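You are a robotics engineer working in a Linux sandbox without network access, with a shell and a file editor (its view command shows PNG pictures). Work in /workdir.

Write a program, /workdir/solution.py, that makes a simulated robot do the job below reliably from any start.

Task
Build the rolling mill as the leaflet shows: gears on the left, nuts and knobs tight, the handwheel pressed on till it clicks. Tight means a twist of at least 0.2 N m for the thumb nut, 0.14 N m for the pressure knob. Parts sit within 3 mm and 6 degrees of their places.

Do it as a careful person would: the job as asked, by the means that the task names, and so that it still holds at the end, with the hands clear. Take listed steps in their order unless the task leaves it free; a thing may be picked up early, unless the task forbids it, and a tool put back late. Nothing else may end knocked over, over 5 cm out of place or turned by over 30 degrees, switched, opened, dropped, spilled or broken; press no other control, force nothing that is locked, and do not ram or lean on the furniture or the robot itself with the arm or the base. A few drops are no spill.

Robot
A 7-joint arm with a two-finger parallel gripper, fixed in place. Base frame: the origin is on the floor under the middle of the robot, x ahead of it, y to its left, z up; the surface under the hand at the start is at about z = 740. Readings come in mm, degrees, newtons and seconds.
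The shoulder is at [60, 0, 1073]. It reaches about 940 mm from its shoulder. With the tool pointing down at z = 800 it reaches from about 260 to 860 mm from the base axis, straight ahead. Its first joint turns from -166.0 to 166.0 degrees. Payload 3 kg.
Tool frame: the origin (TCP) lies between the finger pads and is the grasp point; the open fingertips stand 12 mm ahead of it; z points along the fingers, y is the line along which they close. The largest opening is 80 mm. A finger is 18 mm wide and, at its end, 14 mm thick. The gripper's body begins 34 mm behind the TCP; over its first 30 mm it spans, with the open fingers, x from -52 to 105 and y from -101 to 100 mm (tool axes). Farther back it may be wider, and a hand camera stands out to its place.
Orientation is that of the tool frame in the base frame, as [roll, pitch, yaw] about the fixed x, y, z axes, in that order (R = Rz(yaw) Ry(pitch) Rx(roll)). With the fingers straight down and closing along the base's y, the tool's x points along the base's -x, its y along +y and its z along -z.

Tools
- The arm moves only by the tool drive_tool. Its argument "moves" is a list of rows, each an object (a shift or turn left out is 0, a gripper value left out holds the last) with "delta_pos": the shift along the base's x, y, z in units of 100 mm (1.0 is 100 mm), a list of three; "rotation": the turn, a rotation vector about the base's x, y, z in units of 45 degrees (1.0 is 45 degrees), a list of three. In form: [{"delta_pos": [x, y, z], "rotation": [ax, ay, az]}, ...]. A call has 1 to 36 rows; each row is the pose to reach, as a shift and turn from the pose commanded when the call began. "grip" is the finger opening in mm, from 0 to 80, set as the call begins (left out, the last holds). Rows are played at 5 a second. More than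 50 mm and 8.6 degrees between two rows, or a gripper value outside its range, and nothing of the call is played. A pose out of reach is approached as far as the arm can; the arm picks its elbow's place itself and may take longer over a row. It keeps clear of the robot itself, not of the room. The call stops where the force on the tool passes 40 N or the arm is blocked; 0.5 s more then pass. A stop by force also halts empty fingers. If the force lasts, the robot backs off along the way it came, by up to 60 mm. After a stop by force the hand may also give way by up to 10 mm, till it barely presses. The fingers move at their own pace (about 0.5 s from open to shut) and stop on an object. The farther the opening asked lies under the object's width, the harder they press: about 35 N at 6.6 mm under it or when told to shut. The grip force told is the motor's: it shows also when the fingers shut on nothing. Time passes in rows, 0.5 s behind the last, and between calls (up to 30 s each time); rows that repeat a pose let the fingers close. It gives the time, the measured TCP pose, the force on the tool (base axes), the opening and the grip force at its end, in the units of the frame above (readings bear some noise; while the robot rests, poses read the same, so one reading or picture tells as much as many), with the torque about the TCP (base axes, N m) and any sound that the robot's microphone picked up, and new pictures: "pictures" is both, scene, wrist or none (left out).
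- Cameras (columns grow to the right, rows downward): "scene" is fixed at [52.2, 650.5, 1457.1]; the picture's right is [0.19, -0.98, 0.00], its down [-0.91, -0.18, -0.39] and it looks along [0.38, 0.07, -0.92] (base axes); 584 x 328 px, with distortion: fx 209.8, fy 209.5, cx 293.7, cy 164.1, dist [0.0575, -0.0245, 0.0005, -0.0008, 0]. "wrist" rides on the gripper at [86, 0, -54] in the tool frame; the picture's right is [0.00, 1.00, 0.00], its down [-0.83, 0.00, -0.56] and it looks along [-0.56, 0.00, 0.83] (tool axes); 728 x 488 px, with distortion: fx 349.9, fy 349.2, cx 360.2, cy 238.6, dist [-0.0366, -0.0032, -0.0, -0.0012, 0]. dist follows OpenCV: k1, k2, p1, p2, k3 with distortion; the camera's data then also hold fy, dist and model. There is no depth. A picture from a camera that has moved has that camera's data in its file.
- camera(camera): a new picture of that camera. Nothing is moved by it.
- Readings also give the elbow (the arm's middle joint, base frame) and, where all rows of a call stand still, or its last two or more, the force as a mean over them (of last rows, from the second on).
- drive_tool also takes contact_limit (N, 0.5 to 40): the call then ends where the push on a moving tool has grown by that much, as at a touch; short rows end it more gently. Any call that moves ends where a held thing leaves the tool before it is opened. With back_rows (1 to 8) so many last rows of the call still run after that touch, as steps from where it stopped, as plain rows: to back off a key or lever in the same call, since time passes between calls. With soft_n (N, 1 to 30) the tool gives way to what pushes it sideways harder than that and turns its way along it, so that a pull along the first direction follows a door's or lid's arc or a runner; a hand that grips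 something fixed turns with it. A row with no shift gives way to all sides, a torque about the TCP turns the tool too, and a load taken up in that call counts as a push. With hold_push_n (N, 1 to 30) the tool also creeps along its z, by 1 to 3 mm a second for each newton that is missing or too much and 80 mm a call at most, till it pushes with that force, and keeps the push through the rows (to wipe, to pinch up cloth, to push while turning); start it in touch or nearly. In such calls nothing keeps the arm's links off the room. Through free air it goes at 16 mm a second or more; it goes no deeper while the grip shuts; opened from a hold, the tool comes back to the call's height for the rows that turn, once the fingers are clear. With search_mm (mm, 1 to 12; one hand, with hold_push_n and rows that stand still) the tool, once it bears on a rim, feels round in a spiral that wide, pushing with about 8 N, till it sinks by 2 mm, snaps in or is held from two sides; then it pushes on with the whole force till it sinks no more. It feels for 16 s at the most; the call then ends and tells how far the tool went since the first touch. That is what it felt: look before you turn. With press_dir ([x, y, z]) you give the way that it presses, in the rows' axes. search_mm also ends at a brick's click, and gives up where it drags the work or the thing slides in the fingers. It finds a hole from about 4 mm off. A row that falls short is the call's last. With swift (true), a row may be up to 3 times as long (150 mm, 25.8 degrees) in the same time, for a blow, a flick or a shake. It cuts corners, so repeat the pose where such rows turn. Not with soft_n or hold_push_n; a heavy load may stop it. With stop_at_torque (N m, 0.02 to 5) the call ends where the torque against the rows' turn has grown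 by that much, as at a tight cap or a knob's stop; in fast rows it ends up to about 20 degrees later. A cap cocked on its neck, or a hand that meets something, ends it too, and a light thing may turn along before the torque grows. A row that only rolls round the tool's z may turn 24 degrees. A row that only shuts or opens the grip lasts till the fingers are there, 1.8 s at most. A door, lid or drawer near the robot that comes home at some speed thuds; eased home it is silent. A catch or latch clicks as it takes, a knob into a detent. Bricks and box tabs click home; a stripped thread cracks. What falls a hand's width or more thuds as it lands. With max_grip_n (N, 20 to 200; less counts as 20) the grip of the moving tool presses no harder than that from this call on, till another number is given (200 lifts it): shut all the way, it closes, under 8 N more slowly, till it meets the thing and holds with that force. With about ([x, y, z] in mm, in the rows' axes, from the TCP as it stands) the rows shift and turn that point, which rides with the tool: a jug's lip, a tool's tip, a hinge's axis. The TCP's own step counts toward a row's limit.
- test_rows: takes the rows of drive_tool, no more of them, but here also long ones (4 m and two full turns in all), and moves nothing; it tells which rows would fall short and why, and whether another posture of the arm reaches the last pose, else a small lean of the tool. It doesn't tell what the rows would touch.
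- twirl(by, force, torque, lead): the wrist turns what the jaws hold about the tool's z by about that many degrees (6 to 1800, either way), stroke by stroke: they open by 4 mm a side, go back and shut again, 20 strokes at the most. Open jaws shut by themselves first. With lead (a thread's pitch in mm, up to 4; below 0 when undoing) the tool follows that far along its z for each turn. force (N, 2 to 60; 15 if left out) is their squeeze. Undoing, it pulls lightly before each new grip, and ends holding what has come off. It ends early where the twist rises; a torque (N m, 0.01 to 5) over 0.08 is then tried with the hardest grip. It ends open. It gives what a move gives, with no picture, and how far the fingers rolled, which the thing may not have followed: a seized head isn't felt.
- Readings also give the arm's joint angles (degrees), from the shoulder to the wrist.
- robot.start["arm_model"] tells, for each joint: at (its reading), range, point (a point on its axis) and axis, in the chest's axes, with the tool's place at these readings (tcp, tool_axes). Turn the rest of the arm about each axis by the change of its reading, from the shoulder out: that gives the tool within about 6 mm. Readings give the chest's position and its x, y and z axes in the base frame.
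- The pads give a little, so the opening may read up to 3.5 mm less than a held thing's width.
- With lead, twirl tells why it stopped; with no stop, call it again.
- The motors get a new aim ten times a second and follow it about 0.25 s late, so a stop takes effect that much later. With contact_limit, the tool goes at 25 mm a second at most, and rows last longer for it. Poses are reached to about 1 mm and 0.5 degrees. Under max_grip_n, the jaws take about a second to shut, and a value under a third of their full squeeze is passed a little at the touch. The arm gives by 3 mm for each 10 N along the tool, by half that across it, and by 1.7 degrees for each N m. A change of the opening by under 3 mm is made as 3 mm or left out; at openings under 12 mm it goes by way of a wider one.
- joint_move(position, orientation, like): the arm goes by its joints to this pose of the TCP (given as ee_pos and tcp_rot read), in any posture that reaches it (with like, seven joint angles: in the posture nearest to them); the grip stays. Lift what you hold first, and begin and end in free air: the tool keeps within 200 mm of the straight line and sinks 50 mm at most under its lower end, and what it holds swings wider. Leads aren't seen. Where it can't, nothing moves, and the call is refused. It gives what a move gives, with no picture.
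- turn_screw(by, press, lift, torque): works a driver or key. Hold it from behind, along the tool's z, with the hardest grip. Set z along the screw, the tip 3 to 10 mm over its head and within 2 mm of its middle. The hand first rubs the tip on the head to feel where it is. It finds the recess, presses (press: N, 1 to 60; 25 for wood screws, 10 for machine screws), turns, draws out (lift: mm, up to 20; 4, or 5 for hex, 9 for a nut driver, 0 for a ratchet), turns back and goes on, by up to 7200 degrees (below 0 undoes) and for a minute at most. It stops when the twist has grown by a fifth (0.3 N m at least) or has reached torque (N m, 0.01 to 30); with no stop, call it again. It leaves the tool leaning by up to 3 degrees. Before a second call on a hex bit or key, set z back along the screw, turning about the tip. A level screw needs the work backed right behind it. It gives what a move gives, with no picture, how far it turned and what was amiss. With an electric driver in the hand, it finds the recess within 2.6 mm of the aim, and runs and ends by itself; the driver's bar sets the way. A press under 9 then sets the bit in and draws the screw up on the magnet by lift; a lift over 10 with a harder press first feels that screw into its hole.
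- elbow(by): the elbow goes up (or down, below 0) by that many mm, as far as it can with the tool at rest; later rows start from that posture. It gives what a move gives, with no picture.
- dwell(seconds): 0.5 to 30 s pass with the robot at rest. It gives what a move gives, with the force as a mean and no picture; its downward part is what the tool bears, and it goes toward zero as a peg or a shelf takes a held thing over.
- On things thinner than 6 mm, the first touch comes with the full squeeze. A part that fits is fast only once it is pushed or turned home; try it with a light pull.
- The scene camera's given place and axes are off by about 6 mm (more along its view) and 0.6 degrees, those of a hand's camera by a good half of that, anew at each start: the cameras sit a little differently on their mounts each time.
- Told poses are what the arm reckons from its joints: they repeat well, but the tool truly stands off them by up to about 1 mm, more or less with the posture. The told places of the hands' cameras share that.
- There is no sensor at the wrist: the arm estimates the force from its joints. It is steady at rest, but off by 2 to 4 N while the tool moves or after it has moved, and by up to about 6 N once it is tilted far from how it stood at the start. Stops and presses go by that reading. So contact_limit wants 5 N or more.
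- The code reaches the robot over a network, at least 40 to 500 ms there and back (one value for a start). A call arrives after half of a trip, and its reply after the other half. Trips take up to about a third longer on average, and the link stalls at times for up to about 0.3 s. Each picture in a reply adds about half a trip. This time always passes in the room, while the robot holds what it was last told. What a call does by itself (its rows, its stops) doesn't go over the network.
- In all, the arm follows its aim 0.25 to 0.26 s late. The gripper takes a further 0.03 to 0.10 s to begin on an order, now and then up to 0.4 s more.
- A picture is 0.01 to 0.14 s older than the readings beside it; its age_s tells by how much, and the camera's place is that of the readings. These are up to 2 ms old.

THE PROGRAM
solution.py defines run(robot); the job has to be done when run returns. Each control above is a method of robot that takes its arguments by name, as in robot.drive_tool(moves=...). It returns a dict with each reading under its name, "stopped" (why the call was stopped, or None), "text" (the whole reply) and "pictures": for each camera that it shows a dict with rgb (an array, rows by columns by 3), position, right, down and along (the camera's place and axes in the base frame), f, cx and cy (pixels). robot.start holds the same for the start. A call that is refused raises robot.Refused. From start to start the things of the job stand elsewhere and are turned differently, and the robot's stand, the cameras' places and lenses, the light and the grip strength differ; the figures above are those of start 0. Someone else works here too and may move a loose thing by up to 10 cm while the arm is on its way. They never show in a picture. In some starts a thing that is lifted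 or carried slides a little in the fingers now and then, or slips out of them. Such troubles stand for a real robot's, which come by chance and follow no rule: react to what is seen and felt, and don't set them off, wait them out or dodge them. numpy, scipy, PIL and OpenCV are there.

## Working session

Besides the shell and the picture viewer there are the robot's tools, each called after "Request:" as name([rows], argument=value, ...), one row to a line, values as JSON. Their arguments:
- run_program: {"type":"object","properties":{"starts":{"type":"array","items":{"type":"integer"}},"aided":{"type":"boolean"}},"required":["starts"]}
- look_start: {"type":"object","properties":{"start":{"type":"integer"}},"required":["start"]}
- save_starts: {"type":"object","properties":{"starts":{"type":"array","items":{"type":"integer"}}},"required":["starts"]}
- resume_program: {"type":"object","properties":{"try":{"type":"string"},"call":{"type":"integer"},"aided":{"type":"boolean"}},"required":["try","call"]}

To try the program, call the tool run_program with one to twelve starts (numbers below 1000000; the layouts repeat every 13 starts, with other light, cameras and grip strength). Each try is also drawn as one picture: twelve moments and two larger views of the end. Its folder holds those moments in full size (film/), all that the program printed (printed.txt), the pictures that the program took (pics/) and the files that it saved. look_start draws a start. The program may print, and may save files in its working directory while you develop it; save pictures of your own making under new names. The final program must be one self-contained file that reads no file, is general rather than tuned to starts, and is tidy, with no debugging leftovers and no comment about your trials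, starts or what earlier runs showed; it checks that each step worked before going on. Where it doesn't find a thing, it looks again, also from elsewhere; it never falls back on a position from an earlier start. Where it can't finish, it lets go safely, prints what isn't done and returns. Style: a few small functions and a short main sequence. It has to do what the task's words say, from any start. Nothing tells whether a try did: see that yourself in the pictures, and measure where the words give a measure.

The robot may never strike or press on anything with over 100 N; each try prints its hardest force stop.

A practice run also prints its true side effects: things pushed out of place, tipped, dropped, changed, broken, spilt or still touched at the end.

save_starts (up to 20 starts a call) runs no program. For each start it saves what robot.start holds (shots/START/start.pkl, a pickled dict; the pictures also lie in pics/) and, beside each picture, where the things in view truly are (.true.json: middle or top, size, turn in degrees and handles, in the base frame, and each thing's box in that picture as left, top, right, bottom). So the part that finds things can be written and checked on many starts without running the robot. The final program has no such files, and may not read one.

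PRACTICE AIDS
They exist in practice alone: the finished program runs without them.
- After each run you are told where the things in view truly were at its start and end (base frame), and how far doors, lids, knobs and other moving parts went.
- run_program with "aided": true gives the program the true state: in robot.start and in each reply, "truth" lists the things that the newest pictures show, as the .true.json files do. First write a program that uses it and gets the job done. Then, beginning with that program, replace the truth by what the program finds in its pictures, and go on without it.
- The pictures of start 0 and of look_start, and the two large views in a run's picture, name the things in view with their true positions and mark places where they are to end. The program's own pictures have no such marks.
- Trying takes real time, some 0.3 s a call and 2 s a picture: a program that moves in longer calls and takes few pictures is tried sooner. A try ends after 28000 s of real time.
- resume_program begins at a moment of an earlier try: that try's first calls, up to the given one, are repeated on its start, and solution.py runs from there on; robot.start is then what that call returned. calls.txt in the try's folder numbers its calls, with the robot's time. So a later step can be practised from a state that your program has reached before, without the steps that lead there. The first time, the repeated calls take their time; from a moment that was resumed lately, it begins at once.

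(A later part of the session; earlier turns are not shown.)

View /workdir/dev/a.png

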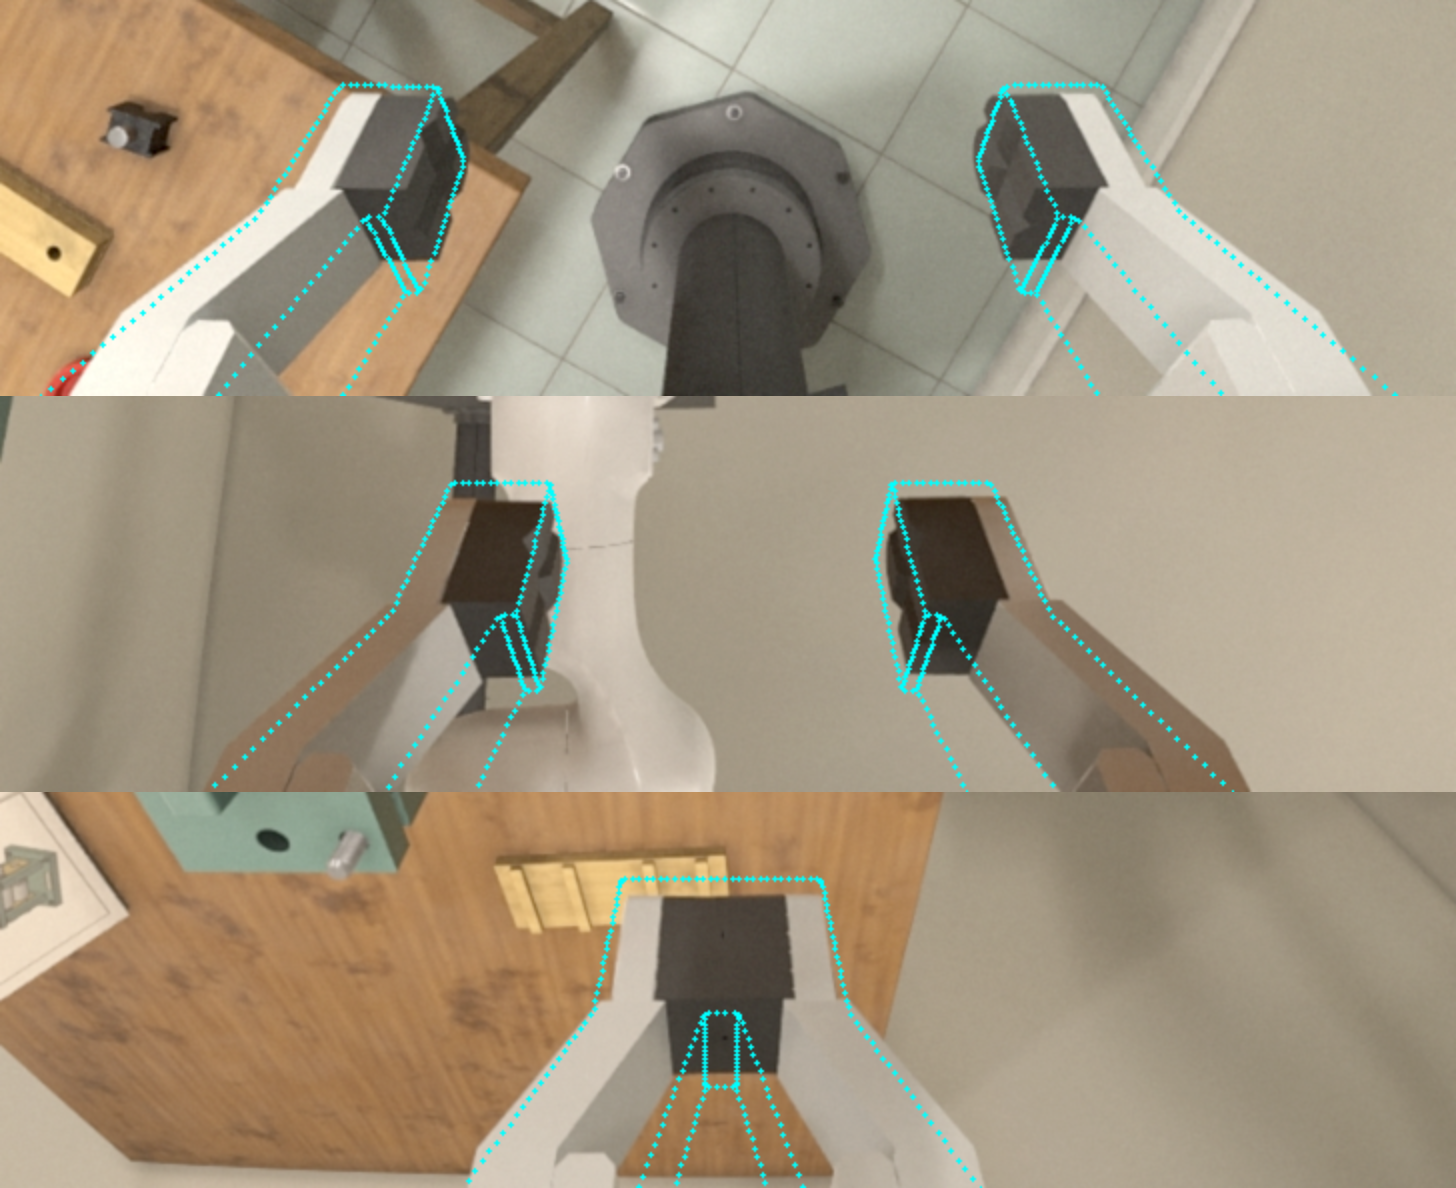

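```bash
cd /workdir; ls -la . src dev; cat src/a_geom.py src/b_parts.py
```

```text
.:
total 60
drwxr-xr-x  9 agent agent  4096 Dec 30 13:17 .
drwxr-xr-x 22 root  root   4096 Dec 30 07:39 ..
drwxr-xr-x  2 agent agent  4096 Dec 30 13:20 dev
drwxr-xr-x  3 agent agent  4096 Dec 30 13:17 old
drwxr-xr-x  2 agent agent  4096 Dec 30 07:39 pics
drwxr-xr-x 36 agent agent  4096 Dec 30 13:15 runs
drwxr-xr-x 15 agent agent  4096 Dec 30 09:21 shots
-rw-r--r--  1 agent agent 21230 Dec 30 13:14 solution.py
drwxr-xr-x  2 agent agent  4096 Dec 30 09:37 src
drwxr-xr-x  3 agent agent  4096 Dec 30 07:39 start0

dev:
total 24312
drwxr-xr-x 2 agent agent     4096 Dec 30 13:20 .
drwxr-xr-x 9 agent agent     4096 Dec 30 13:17 ..
-rw-r--r-- 1 agent agent  1676733 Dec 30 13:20 a.png
-rw-r--r-- 1 agent agent  1806545 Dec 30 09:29 b.png
-rw-r--r-- 1 agent agent  1638574 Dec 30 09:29 c.png
-rw-r--r-- 1 agent agent     2549 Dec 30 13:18 c1.py
-rw-r--r-- 1 agent agent     1885 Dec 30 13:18 c2.py
-rw-r--r-- 1 agent agent 11856426 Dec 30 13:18 col.pkl
-rw-r--r-- 1 agent agent     2376 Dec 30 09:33 dim.py
-rw-r--r-- 1 agent agent     1185 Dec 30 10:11 e1.py
-rw-r--r-- 1 agent agent     1064 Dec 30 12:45 e2.py
-rw-r--r-- 1 agent agent     1310 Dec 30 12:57 e3.py
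-rw-r--r-- 1 agent agent     2742 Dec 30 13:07 e4.py
-rw-r--r-- 1 agent agent      167 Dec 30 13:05 e5.py
-rw-r--r-- 1 agent agent      319 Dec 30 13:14 e6.py
-rw-r--r-- 1 agent agent     3115 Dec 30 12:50 exp_head.py
-rw-r--r-- 1 agent agent      745 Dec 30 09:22 geo.py
-rw-r--r-- 1 agent agent      338 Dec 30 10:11 ik1.py
-rw-r--r-- 1 agent agent      708 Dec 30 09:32 leaf.py
-rw-r--r-- 1 agent agent     1465 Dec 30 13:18 lib.py
-rw-r--r-- 1 agent agent    20911 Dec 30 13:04 lib0.py
-rw-r--r-- 1 agent agent      752 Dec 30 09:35 m1.py
-rw-r--r-- 1 agent agent     3291 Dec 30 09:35 m2.py
-rwxr-xr-x 1 agent agent      163 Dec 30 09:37 mk.sh
-rw-r--r-- 1 agent agent      278 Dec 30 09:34 mount12.pkl
-rw-r--r-- 1 agent agent      278 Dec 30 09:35 mount12b.pkl
-rw-r--r-- 1 agent agent      909 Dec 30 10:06 pv.py
-rw-r--r-- 1 agent agent  3918223 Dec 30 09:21 scenes.png
-rw-r--r-- 1 agent agent      705 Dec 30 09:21 sheet.py
-rw-r--r-- 1 agent agent      243 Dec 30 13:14 t1.py
-rw-r--r-- 1 agent agent      973 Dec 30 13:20 t2.py
-rw-r--r-- 1 agent agent      499 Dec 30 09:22 truth.py
-rw-r--r-- 1 agent agent  3850737 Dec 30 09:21 wrists.png

src:
total 36
drwxr-xr-x 2 agent agent 4096 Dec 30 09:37 .
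drwxr-xr-x 9 agent agent 4096 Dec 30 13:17 ..
-rw-r--r-- 1 agent agent 6630 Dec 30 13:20 a_geom.py
-rw-r--r-- 1 agent agent 2412 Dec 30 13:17 b_parts.py
-rw-r--r-- 1 agent agent 4999 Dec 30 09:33 c_view.py
-rw-r--r-- 1 agent agent 5451 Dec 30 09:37 d_arm.py
"""Builds the rolling mill: finds the parts with the hand camera, by fitting their shapes to the
pictures, and sets them in the leaflet's order, checking each step by sight and touch."""
import itertools
from collections import namedtuple
from dataclasses import dataclass

import cv2
import numpy as np
from scipy.spatial import ConvexHull
from scipy.spatial.transform import Rotation

norm, inv = np.linalg.norm, np.linalg.inv


class Trouble(Exception):
    """A step did not go as meant."""


# ---------------------------------------------------------------- poses (4 x 4 matrices, mm and degrees)

def pose(axes, place):
    out = np.eye(4)
    out[:3, :3], out[:3, 3] = axes, place
    return out


def shift(x=0.0, y=0.0, z=0.0):
    return pose(np.eye(3), (x, y, z))


def turn(x=0.0, y=0.0, z=0.0):
    return pose(cv2.Rodrigues(np.radians([x, y, z]))[0], (0, 0, 0))


def twist(six):
    return shift(*six[:3]) @ turn(*six[3:])


def moved(frame, points):
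    return np.asarray(points, float) @ frame[:3, :3].T + frame[:3, 3]


def rotvec(frame):
    return Rotation.from_matrix(frame[:3, :3]).as_rotvec(degrees=True)


def heading(vector):
    return np.degrees(np.arctan2(vector[1], vector[0]))


def unit(vectors):
    return vectors / np.maximum(norm(vectors, axis=-1, keepdims=True), 1e-9)


def angle(a, b):
    return np.degrees(np.arccos(np.clip(np.dot(a, b) / norm(a) / norm(b), -1, 1)))


def apart(a, b):
    return norm(a[:3, 3] - b[:3, 3])


# ---------------------------------------------------------------- shapes

class Block:
    """A convex solid between two rings of corners."""

    def __init__(self, low, high, paint, round_=False):
        self.low, self.high, self.paint, self.round = np.array(low, float), np.array(high, float), paint, round_
        self.corners = np.vstack([self.low, self.high])
        self.planes = np.unique(ConvexHull(self.corners).equations.round(6), axis=0)

    def at(self, frame):
        return Block(moved(frame, self.low), moved(frame, self.high), self.paint, self.round)

    def outside(self, points):
        """About how far the points lie outside (below 0 inside)."""
        return (points @ self.planes[:, :3].T + self.planes[:, 3]).max(-1)

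    def span(self, points, eye, grow):
        """Where the lines from the points (0) to the eye (1) enter and leave the block."""
        height = points @ self.planes[:, :3].T + self.planes[:, 3] - grow
        slope = (eye - points) @ self.planes[:, :3].T + 1e-12
        t = -height / slope
        return np.where(slope < 0, t, 0).max(1).clip(0), np.where(slope > 0, t, 1).min(1)

    def edges(self, step):
        """Rows of point, direction and, on a round side, the normal that makes it an outline."""
        flat = np.zeros_like(self.low)
        outward = self.low - self.low.mean(0) + self.high - self.high.mean(0)
        along = unit(self.high - self.low)
        outward = unit(outward - along * (outward * along).sum(1, keepdims=True)) * self.round
        rows = []
        for starts, ends, normals in ((self.low, np.roll(self.low, 1, 0), flat),
                                      (self.high, np.roll(self.high, 1, 0), flat), (self.low, self.high, outward)):
            for a, b, normal in zip(starts, ends, normals):
                count = max(1, int(norm(b - a) / step + 0.37))
                rows += [np.r_[a + (b - a) * (i + 0.5) / count, unit(b - a), normal] for i in range(count)]
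        return np.array(rows)

    def skin(self, step=8.0):
        """Points all over its faces."""
        spans = zip(self.corners.min(0), self.corners.max(0))
        grid = np.array(list(itertools.product(*(np.linspace(a, b, int((b - a) / step) + 2) for a, b in spans))))
        return np.vstack([self.corners, self.edges(step)[:, :3], grid[abs(self.outside(grid) + step / 4) < step / 3]])


def box(paint, width, depth, z0, z1, x=0.0, y=0.0, taper=0.0):
    signs = np.array([(-1, -1), (1, -1), (1, 1), (-1, 1)])
    return Block(*(np.c_[signs * (width / 2 - less, depth / 2 - less) + (x, y), [z] * 4]
                   for z, less in ((z0, 0), (z1, taper))), paint)


def rod(paint, width, z0, z1, x=0.0, y=0.0, taper=0.0):
    angles = np.radians(np.arange(0, 360, 15))
    circle = 1.004 * np.c_[np.cos(angles), np.sin(angles)]
    return Block(*(np.c_[circle * (width / 2 - less) + (x, y), [z] * len(angles)]
                   for z, less in ((z0, 0), (z1, taper))), paint, round_=True)


class Shape:
    """Blocks, less some cuts, with points along the edges that a picture can show."""

    def __init__(self, blocks, cuts=(), step=2.0):
        self.blocks, self.cuts = list(blocks), list(cuts)
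        self.corners = np.vstack([block.corners for block in self.blocks])
        self.middle, self.half = (self.corners.max(0) + self.corners.min(0)) / 2, np.ptp(self.corners, axis=0) / 2
        rows = np.vstack([block.edges(step) for block in self.blocks + self.cuts])
        points, along = rows[:, :3], rows[:, 3:6]
        across = unit(np.cross(along, (0.31, 0.53, 0.79)))
        angles = np.radians(np.arange(0, 360, 15))[:, None, None]
        filled = self.holds(points + 0.4 * (np.cos(angles) * across + np.sin(angles) * np.cross(along, across))).sum(0)
        rows = rows[(filled > 0) & (filled < 23) & ((abs(filled - 12) > 1) | rows[:, 6:].any(1))]
        self.points, self.along, self.normals = rows[:, :3], rows[:, 3:6], rows[:, 6:]

    def holds(self, points):
        inside = np.any([block.outside(points) < 0 for block in self.blocks], 0)
        return inside & np.all([cut.outside(points) > 0 for cut in self.cuts], 0)

    def hides(self, points, eye, grow=-0.15):
        tunnels = [cut.span(points, eye, -grow) for cut in self.cuts]
        hidden = np.zeros(len(points), bool)
        for block in self.blocks:
            enter, leave = block.span(points, eye, grow)
            hidden |= (enter < leave) & np.all([(a > enter) | (b < leave) for a, b in tunnels], 0)
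        return hidden

    def seen_from(self, eye):
        """Indices of the edge points that show from the eye (in the shape's own frame)."""
        grazing = abs((unit(eye - self.points) * self.normals).sum(1)) < 0.131
        index = np.flatnonzero(grazing)
        return index[~self.hides(self.points[index], eye)]

    def room(self, points, radii, limit):
        """The least gap to the balls round the points, or the limit if that is less."""
        near = (abs(points - self.middle) - self.half).max(1) - radii < limit
        if not near.any():
            return limit
        return min(limit, *((block.outside(points[near]) - radii[near]).min() for block in self.blocks))


# ---------------------------------------------------------------- the mill and its parts
# The mill's frame: origin under the middle of its plate, x to the right, y to the back, z up.

TABLE = 740.0
SIDE, POST_Y, SILL, POST_TOP, STUD_TOP = 47.5, 26.5, 26.0, 105.5, 134.0
WOOD, BRASS, BLACK, STEEL, RED, GREEN, PINE, PAPER = range(8)
LYING = turn(y=90)


def mill_shape():
    blocks = [box(GREEN, 150, 119.5, 0, 12), box(PAPER, 50, 14.5, 12, 12.5, 0, -48.2)]
    for x in (-SIDE, SIDE):
        blocks += [box(GREEN, 18, 2 * POST_Y, 12, SILL - 2, x), rod(STEEL, 7.6, POST_TOP, STUD_TOP, x, POST_Y * np.sign(x))]
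        for y in (-POST_Y, POST_Y):
            blocks += [box(GREEN, 18, 20, 12, POST_TOP - 3, x, y), box(GREEN, 18, 20, POST_TOP - 3, POST_TOP, x, y, 2.8)]
    return Shape(blocks, step=3)


def bearing_shape(paint, height, grooves, *more):
    blocks = [box(paint, 25, 32, 0, height), *(box(paint, 2.8, 40, 0, height, x) for x in (-11.1, 11.1)), *more]
    return Shape(blocks, [rod(paint, 14, -12.5, 12.5).at(shift(z=z) @ LYING) for z in grooves], step=1.5)


def roller_shape(*shaft):
    blocks = [rod(STEEL, 32, -32.2, 32.2), rod(STEEL, 32, 32.2, 34.2, taper=2), rod(STEEL, 32, -32.2, -34.2, taper=2),
              rod(BLACK, 35.5, -72, -63.4), rod(STEEL, 12.8, -63.4, -34.2), *shaft]
    return Shape(block.at(LYING) for block in blocks)


SHAPES = {
    "mill": mill_shape(),
    "short": bearing_shape(BRASS, 18, [18]),
    "tall": bearing_shape(BRASS, 33, [0, 33]),
    "black": bearing_shape(BLACK, 18, [0], rod(STEEL, 14, 18, 28)),
    "grooved": roller_shape(rod(STEEL, 12.8, 34.2, 59)),
    "plain": roller_shape(rod(STEEL, 12.8, 34.2, 66), rod(STEEL, 9.6, 66, 83.5)),
    "bridge": Shape([box(GREEN, 124, 73, 0, 12), box(GREEN, 35.5, 13, 12, 31.5)],
                    [rod(BLACK, d, 0, 12, s * SIDE, s * y) for s in (-1, 1) for d, y in ((9, POST_Y), (10.4, 0))]),
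    "nut": Shape([rod(BRASS, 25.8, 3, 15), rod(BRASS, 16, 0, 3)], [rod(BRASS, 7.5, 0, 15)], step=1.5),
    "knob": Shape([rod(BLACK, 32.6, -12.6, 0), rod(STEEL, 10, -36, -12.6), rod(STEEL, 16, -39, -36),
                   rod(STEEL, 9.2, -46, -39), rod(STEEL, 9.2, -46, -51.2, taper=1)], step=1.5),
    "wheel": Shape([rod(RED, 82.5, 0, 9.5), rod(RED, 82.5, 9.5, 12.5, taper=3), rod(RED, 23.6, 12.5, 35.6)]),
    "holder": Shape([box(PINE, 45, 120, 0, 16)], [rod(BLACK, 11.3, 0, 16, 0, y) for y in (-35, 35)]),
}
```

```bash
cd /workdir; cat src/c_view.py src/d_arm.py; cat dev/lib.py dev/c2.py dev/mk.sh dev/pv.py
```

```text
# ---------------------------------------------------------------- pictures, and fitting shapes to them

class View:
    """A picture with its camera. `mount` corrects the camera's told place on the hand."""

    def __init__(self, picture, mount=np.eye(4), screens=()):
        self.rgb = np.asarray(picture["rgb"], np.float32)
        self.tone = cv2.GaussianBlur(np.sqrt(self.rgb + 4) * 16, (0, 0), 0.7)
        axes = np.array([picture["right"], picture["down"], picture["along"]]).T
        self.told = pose(Rotation.from_matrix(axes).as_matrix(), picture["position"])
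        self.focal = np.array([picture["f"], picture.get("fy", picture["f"])])
        self.centre = np.array([picture["cx"], picture["cy"]])
        self.lens = np.array(picture.get("dist", np.zeros(5)), float)
        self.mount, self.screens = mount, list(screens)

    @property
    def frame(self):
        return self.told @ self.mount

    def pixels(self, points, frame=None):
        local = moved(inv(self.frame if frame is None else frame), points)
        x, y = np.moveaxis(local[..., :2] / np.maximum(local[..., 2:], 1e-3), -1, 0).clip(-1.6, 1.6)
        k1, k2, p1, p2, k3 = self.lens
        r = x * x + y * y
        radial = 1 + r * (k1 + r * (k2 + r * k3))
        return self.centre + self.focal * np.stack([x * radial + 2 * p1 * x * y + p2 * (r + 2 * x * x),
                                                    y * radial + p1 * (r + 2 * y * y) + 2 * p2 * x * y], -1)

    def shows(self, points, border=8):
        """Which points lie in the picture and behind none of the screens (shape, pose)."""
        uv = self.pixels(points)
        shown = np.all((uv > border) & (uv < np.array(self.rgb.shape[1::-1]) - border), -1)
        for shape, frame in self.screens:
            local = inv(frame)
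            shown[shown] = ~shape.hides(moved(local, points[shown]), moved(local, self.frame[:3, 3]), 0.3)
        return shown


def sample(image, uv):
    uv = uv.astype(np.float32)
    return cv2.remap(image, uv[..., 0], uv[..., 1], cv2.INTER_CUBIC, borderMode=cv2.BORDER_REPLICATE)


def match_edges(view, shape, frame, blur):
    """For each edge point that shows: its place, its normal in the picture, where the picture
    has an edge near it (blur in pixels) and how sure that edge is (0 to 1)."""
    index = shape.seen_from(moved(inv(frame), view.frame[:3, 3]))
    index = index[view.shows(moved(frame, shape.points[index]))]
    if len(index) == 0:
        return index, np.zeros((0, 2)), np.zeros(0), np.zeros(0)
    uv = view.pixels(moved(frame, shape.points[index]))
    along = unit(view.pixels(moved(frame, shape.points[index] + 0.2 * shape.along[index])) - uv)
    normal = along[:, ::-1] * (1, -1)
    steps = np.arange(-2.5 * blur - 2, 2.5 * blur + 2.01, 0.5)
    line = uv[:, None] + normal[:, None] * steps[:, None]
    profile = sum(sample(view.tone, line + side * along[:, None]) for side in (-1.5, 0, 1.5)) / 3
    slope = norm(profile[:, 2:] - profile[:, :-2], axis=-1)
    before, here, after = slope[:, :-2], slope[:, 1:-1], slope[:, 2:]
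    offset = steps[2:-2] + 0.25 * ((after - before) / np.maximum(2 * here - before - after, 1e-3)).clip(-1, 1)
    peak = (here >= before) & (here > after)
    pull = peak * here ** 2 / (here ** 2 + 40) * np.exp(-0.5 * (offset / blur) ** 2)
    weight = pull * np.sqrt(here)
    target = (uv * normal).sum(1) + (weight * offset).sum(1) / np.maximum(weight.sum(1), 1e-9)
    return index, normal, target, pull.max(1)


def fit(views, shape, frame, free, blurs=(4, 3, 2, 1.5, 1, 1, 1), calibrate=False):
    """Moves a shape onto the edges in the views, along the twists `free` (rows of six, in the
    shape's frame); `calibrate` also frees the camera's mount. Gives the pose and the share of edges met."""
    free = np.asarray(free, float)
    for blur in blurs:
        rows, misses, weights = [], [], []
        for view in views:
            index, normal, target, sure = match_edges(view, shape, frame, blur)

            def across(change=np.eye(4), camera=np.eye(4)):
                return (view.pixels(moved(frame @ change, shape.points[index]), view.frame @ camera) * normal).sum(1)

            now = across()
            columns = [across(change=twist(0.01 * way)) for way in free]
            columns += [across(camera=twist(0.01 * way)) for way in np.eye(6) if calibrate]
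            rows.append((np.array(columns) - now).T / 0.01)
            misses.append(target - now)
            weights.append(sure)
        rows, misses, weights = np.vstack(rows), np.concatenate(misses), np.concatenate(weights)
        if len(weights) < 12:
            return frame, 0.0
        step = np.linalg.solve((rows.T * weights) @ rows + 0.05 * np.eye(rows.shape[1]), (rows.T * weights) @ misses)
        frame = frame @ twist(step[:len(free)] @ free)
        if calibrate:
            mount = views[0].mount @ twist(step[len(free):])
            for view in views:
                view.mount = mount
    return frame, float(weights.mean())


# ---------------------------------------------------------------- the arm

DOWN = turn(y=180)  # fingers down, the camera on the side of -x and looking towards +x


class Trouble(Exception):
    """A step did not go as meant."""


class Joints:
    """The arm's kinematics, from the model that the robot gives."""

    def __init__(self, start):
        model = start["arm_model"]
        chest = pose(np.array(start["chest axes"]).T, start["chest position"])
        self.zero, self.limits = np.array(model["at"], float), np.array(model["range"], float)
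        self.points, self.axes = moved(chest, model["point"]), unit(np.array(model["axis"]) @ chest[:3, :3].T)
        self.tool = chest @ pose(np.array(model["tool_axes"]).T, model["tcp"])

    def forward(self, angles):
        """The tool's pose, and each joint's place and axis."""
        frame, points, axes = np.eye(4), [], []
        for point, axis, angle in zip(self.points, self.axes, np.radians(angles - self.zero)):
            points.append(moved(frame, point))
            axes.append(frame[:3, :3] @ axis)
            rotation = cv2.Rodrigues(axis * angle)[0]
            frame = frame @ pose(rotation, point - rotation @ point)
        return frame @ self.tool, np.array(points), np.array(axes)

    def solve(self, goal, angles):
        """Angles near the given ones that reach the goal with the third joint left as it is, or None."""
        angles, others = np.array(angles, float), [0, 1, 3, 4, 5, 6]
        for _ in range(30):
            tool, points, axes = self.forward(angles)
            miss = np.r_[(goal[:3, 3] - tool[:3, 3]) / 300, cv2.Rodrigues(goal[:3, :3] @ tool[:3, :3].T)[0].ravel()]
            if norm(miss) < 2e-3:
                angles[6] = (angles[6] - self.limits[6].mean() + 180) % 360 + self.limits[6].mean() - 180
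                return angles
            jacobian = np.c_[np.cross(axes, tool[:3, 3] - points) / 300, axes][others].T
            step = np.linalg.solve(jacobian.T @ jacobian + 1e-3 * np.eye(6), jacobian.T @ miss)
            angles[others] += np.degrees(step) / max(1, 2 * abs(step).max())
        return None

    def slack(self, angles):
        return np.minimum(angles - self.limits[:, 0], self.limits[:, 1] - angles).min()

    def posture(self, goal, *onward):
        """An elbow-up posture for the goal from which the onward poses are reached too, or None."""
        bearing = heading(goal[:3, 3] - self.points[0])
        best, best_cost = None, np.inf
        for swing in (0, 25, -25, 50, -50, 75, -75):
            chain = [[bearing - swing, 20, swing, 115, 0, 55, bearing + heading(-goal[:3, 0] * (1, -1, 1))]]
            for each in (goal, *onward):
                chain.append(None if chain[-1] is None else self.solve(each, chain[-1]))
            if chain[-1] is None or abs(np.diff(chain[1:], axis=0)).max(initial=0) > 90:
                continue
            slack = min(self.slack(angles) for angles in chain[1:])
            cost = abs(swing) + 6 * max(0, 18 - slack)
            if slack > 3 and cost < best_cost:
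                best, best_cost = chain[1], cost
            if best_cost <= abs(swing) + 25:
                break
        return best


class Arm:
    def __init__(self, robot):
        self.robot, self.joints, self.mount = robot, Joints(robot.start), np.eye(4)
        self.note(robot.start)

    def note(self, reply):
        self.reply, self.gap, self.force = reply, reply["finger_gap"], np.array(reply["contact_force"])
        self.tool = pose(Rotation.from_euler("xyz", reply["tcp_rot"], degrees=True).as_matrix(), reply["ee_pos"])
        return reply

    def rows(self, goal, step, swing):
        way, spin = goal[:3, 3] - self.tool[:3, 3], rotvec(goal @ inv(self.tool))
        count = max(1, int(np.ceil(max(norm(way) / step, norm(spin) / swing))))
        return [{"delta_pos": (way * part / 100).tolist(), "rotation": (spin * part / 45).tolist()}
                for part in np.arange(1, count + 1) / count]

    def line(self, goal, step=40, swing=8, **options):
        """Moves straight to the goal; gives why it stopped short, or None."""
        while True:
            rows = self.rows(goal, step, swing)
            self.note(self.robot.drive_tool(moves=rows[:35] + rows[:35][-1:], **options))
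            if self.reply["stopped"] or len(rows) <= 35:
                return self.reply["stopped"]

    def settle(self, goal, step=40):
        """Moves straight to the goal and takes out what is left of the miss."""
        for _ in range(3):
            stopped = self.line(goal, step)
            if stopped or (norm(goal[:3, 3] - self.tool[:3, 3]) < 0.35 and norm(rotvec(goal @ inv(self.tool))) < 0.25):
                break
        return stopped

    def grip(self, gap, **options):
        self.note(self.robot.drive_tool(moves=[{}] * 2, grip=gap, **options))

    def swing(self, goal, *onward):
        """Goes to the goal by the joints, through free air."""
        angles = self.joints.posture(goal, *onward)
        if angles is None:
            raise Trouble("a pose is out of reach")
        tilt = Rotation.from_matrix(goal[:3, :3]).as_euler("xyz", degrees=True)
        self.note(self.robot.joint_move(position=goal[:3, 3].tolist(), orientation=tilt.tolist(), like=angles.tolist()))
        return self.reply["stopped"]

    def look(self, screens=()):
        return View(self.robot.camera(camera="wrist")["pictures"]["wrist"], self.mount, screens)
import pickle,glob,sys,time,os
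for f in sorted(glob.glob('/workdir/src/[a-z]_*.py')): exec(compile(open(f).read(),f,'exec'))
np.set_printoptions(precision=2,suppress=True,linewidth=170)
NAMES={'short bearing':'short','tall bearing':'tall','black bearing':'black','grooved roller':'grooved','plain roller':'plain','mill bridge':'bridge','thumb nut':'nut','pressure knob':'knob','red handwheel':'wheel','screw holder':'holder','roller rest':'rest','leaflet':'leaflet'}
def overlay(v,items,k=3,pad=15,size=None,flip=True):
    pts=[]
    for sh,T in items:
        i=sh.seen_from(moved(inv(T),v.frame[:3,3])); P=moved(T,sh.points[i]); P=P[v.shows(P)]
        pts.append(v.pixels(P))
    pts=np.vstack(pts)
    if len(pts)==0: return np.zeros((size or 100,size or 100,3),np.uint8)
    lo=pts.min(0)-pad;hi=pts.max(0)+pad;c=(lo+hi)/2;w=(hi-lo).max()
    if size: k=size/w
    n=size or int(w*k); s=-k if flip else k
    M=np.array([[s,0,n/2-s*c[0]],[0,s,n/2-s*c[1]]])
    im=cv2.warpAffine((255*(v.rgb[...,::-1]/255)**.75).astype(np.uint8),M,(n,n),flags=cv2.INTER_CUBIC)
    for p in pts@M[:,:2].T+M[:,2]: cv2.circle(im,tuple(np.round(p*16).astype(int)),12,(255,255,0),-1,cv2.LINE_AA,4)
    return im
def sheet(ims,name='/workdir/dev/a.png',n=3):
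    ims=list(ims); ims+= [np.zeros_like(ims[0])]*((-len(ims))%n)
    cv2.imwrite(name,np.vstack([np.hstack(ims[i:i+n]) for i in range(0,len(ims),n)]))
def text(im,s): cv2.putText(im,s,(3,13),0,.45,(0,255,255),1); return im
exec(open('dev/lib.py').read())
def paint_scores(rgb):
    red, green, blue = np.log(cv2.GaussianBlur(rgb, (0, 0), 0.8) + 3).transpose(2, 0, 1)
    warm, yellow = red - green, green - blue
    wood = (abs(warm - 0.35) < 0.2) & (abs(yellow - 0.42) < 0.22)
    warm, yellow = warm - np.median(warm[wood]), yellow - np.median(yellow[wood])
    lime = 0.3 * yellow - warm
    weight = ((abs(lime) < 0.05) & (abs(yellow) < 0.15)) * np.exp(green) + 0.01
    light = green - cv2.blur(weight * green, (61, 61)) / cv2.blur(weight, (61, 61))
    tests = np.zeros((8,) + light.shape, np.float32)
    tests[WOOD] = np.minimum(2 - abs(lime) / 0.03, 2.5 - abs(yellow) / 0.08)
    tests[GREEN] = (-warm - 0.37) / 0.06
    tests[RED] = (warm - 0.7 * yellow.clip(None,0) - 0.4*yellow.clip(0) - 0.17) / 0.08
    tests[BRASS] = np.minimum((yellow - 0.2) / 0.1, (lime - 0.04) / 0.04)
    tests[PINE] = np.minimum((lime - 0.065) / 0.03, 2.5 - abs(yellow - 0.06) / 0.08)
    plain = -tests[[GREEN, RED, BRASS]].max(0)
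    tests[STEEL] = np.minimum((-yellow - 0.15) / 0.08, plain)
    tests[BLACK] = np.minimum(np.maximum(np.minimum(tests[STEEL], (0.2 - light) / 0.3), (-light - 0.7) / 0.2), plain)
    tests[PAPER] = np.minimum(tests[STEEL], light / 0.2)
    tests[BRASS] = np.maximum(tests[BRASS], np.minimum((light - 0.7) / 0.15, (yellow + 0.3) / 0.1))
    return tests.clip(-1, 1)
cols=np.array([(30,50,80),(0,220,255),(255,0,255),(255,255,255),(0,0,255),(0,255,0),(255,200,0),(0,0,0)],np.uint8)
ims=[]
fs=sorted(glob.glob('runs/024*/fan.pkl'))
for i,j in ((0,1),(2,1),(5,1),(8,2),(10,2),(4,1)):
    p=pickle.load(open(fs[i],'rb'))[j][0]; rgb=np.float32(p['rgb']); t=time.time(); S=paint_scores(rgb); print(time.time()-t)
    S[STEEL]-=.01; lab=S[:7].argmax(0); lab[S[:7].max(0)<0]=7
    ims+= [p['rgb'][:400,:660,::-1],cols[lab][:400,:660]]
ims=[np.vstack(ims[i:i+2]) for i in range(0,12,2)]
sheet(ims)
#!/bin/bash
# builds an experiment: library + given file
cd /workdir; cat src/a_geom.py src/b_parts.py src/c_view.py src/d_arm.py dev/exp_head.py $1 > solution.py
# pv.py RUN first:last | n,n,n  [scale] [cols] [crop]
import cv2,glob,sys,numpy as np
d=glob.glob(f'runs/{sys.argv[1]}_*')[0]
fs=sorted(glob.glob(d+'/pics/*wrist.png'))
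a=sys.argv[2]
fs=fs[slice(*[int(x) if x else None for x in a.split(':')])] if ':' in a else [fs[int(i)] for i in a.split(',')]
k=float(sys.argv[3]) if len(sys.argv)>3 else .7; n=int(sys.argv[4]) if len(sys.argv)>4 else 4
crop={'f':(0,488,0,728),'m':(88,488,100,620),'h':(188,488,160,560)}[sys.argv[5] if len(sys.argv)>5 else 'm']
ims=[]
for f in fs:
    i=cv2.resize(cv2.imread(f)[crop[0]:crop[1],crop[2]:crop[3]][::-1,::-1],None,fx=k,fy=k,interpolation=cv2.INTER_CUBIC if k>1 else cv2.INTER_AREA)
    i=(255*(i/255.)**.75).astype(np.uint8); cv2.putText(i,f.split('/')[-1][:3],(3,14),0,.5,(0,255,255),1); ims.append(i)
ims+=[ims[0]*0]*((-len(ims))%n)
cv2.imwrite('dev/a.png',np.vstack([np.hstack(ims[i:i+n]) for i in range(0,len(ims),n)]))
```

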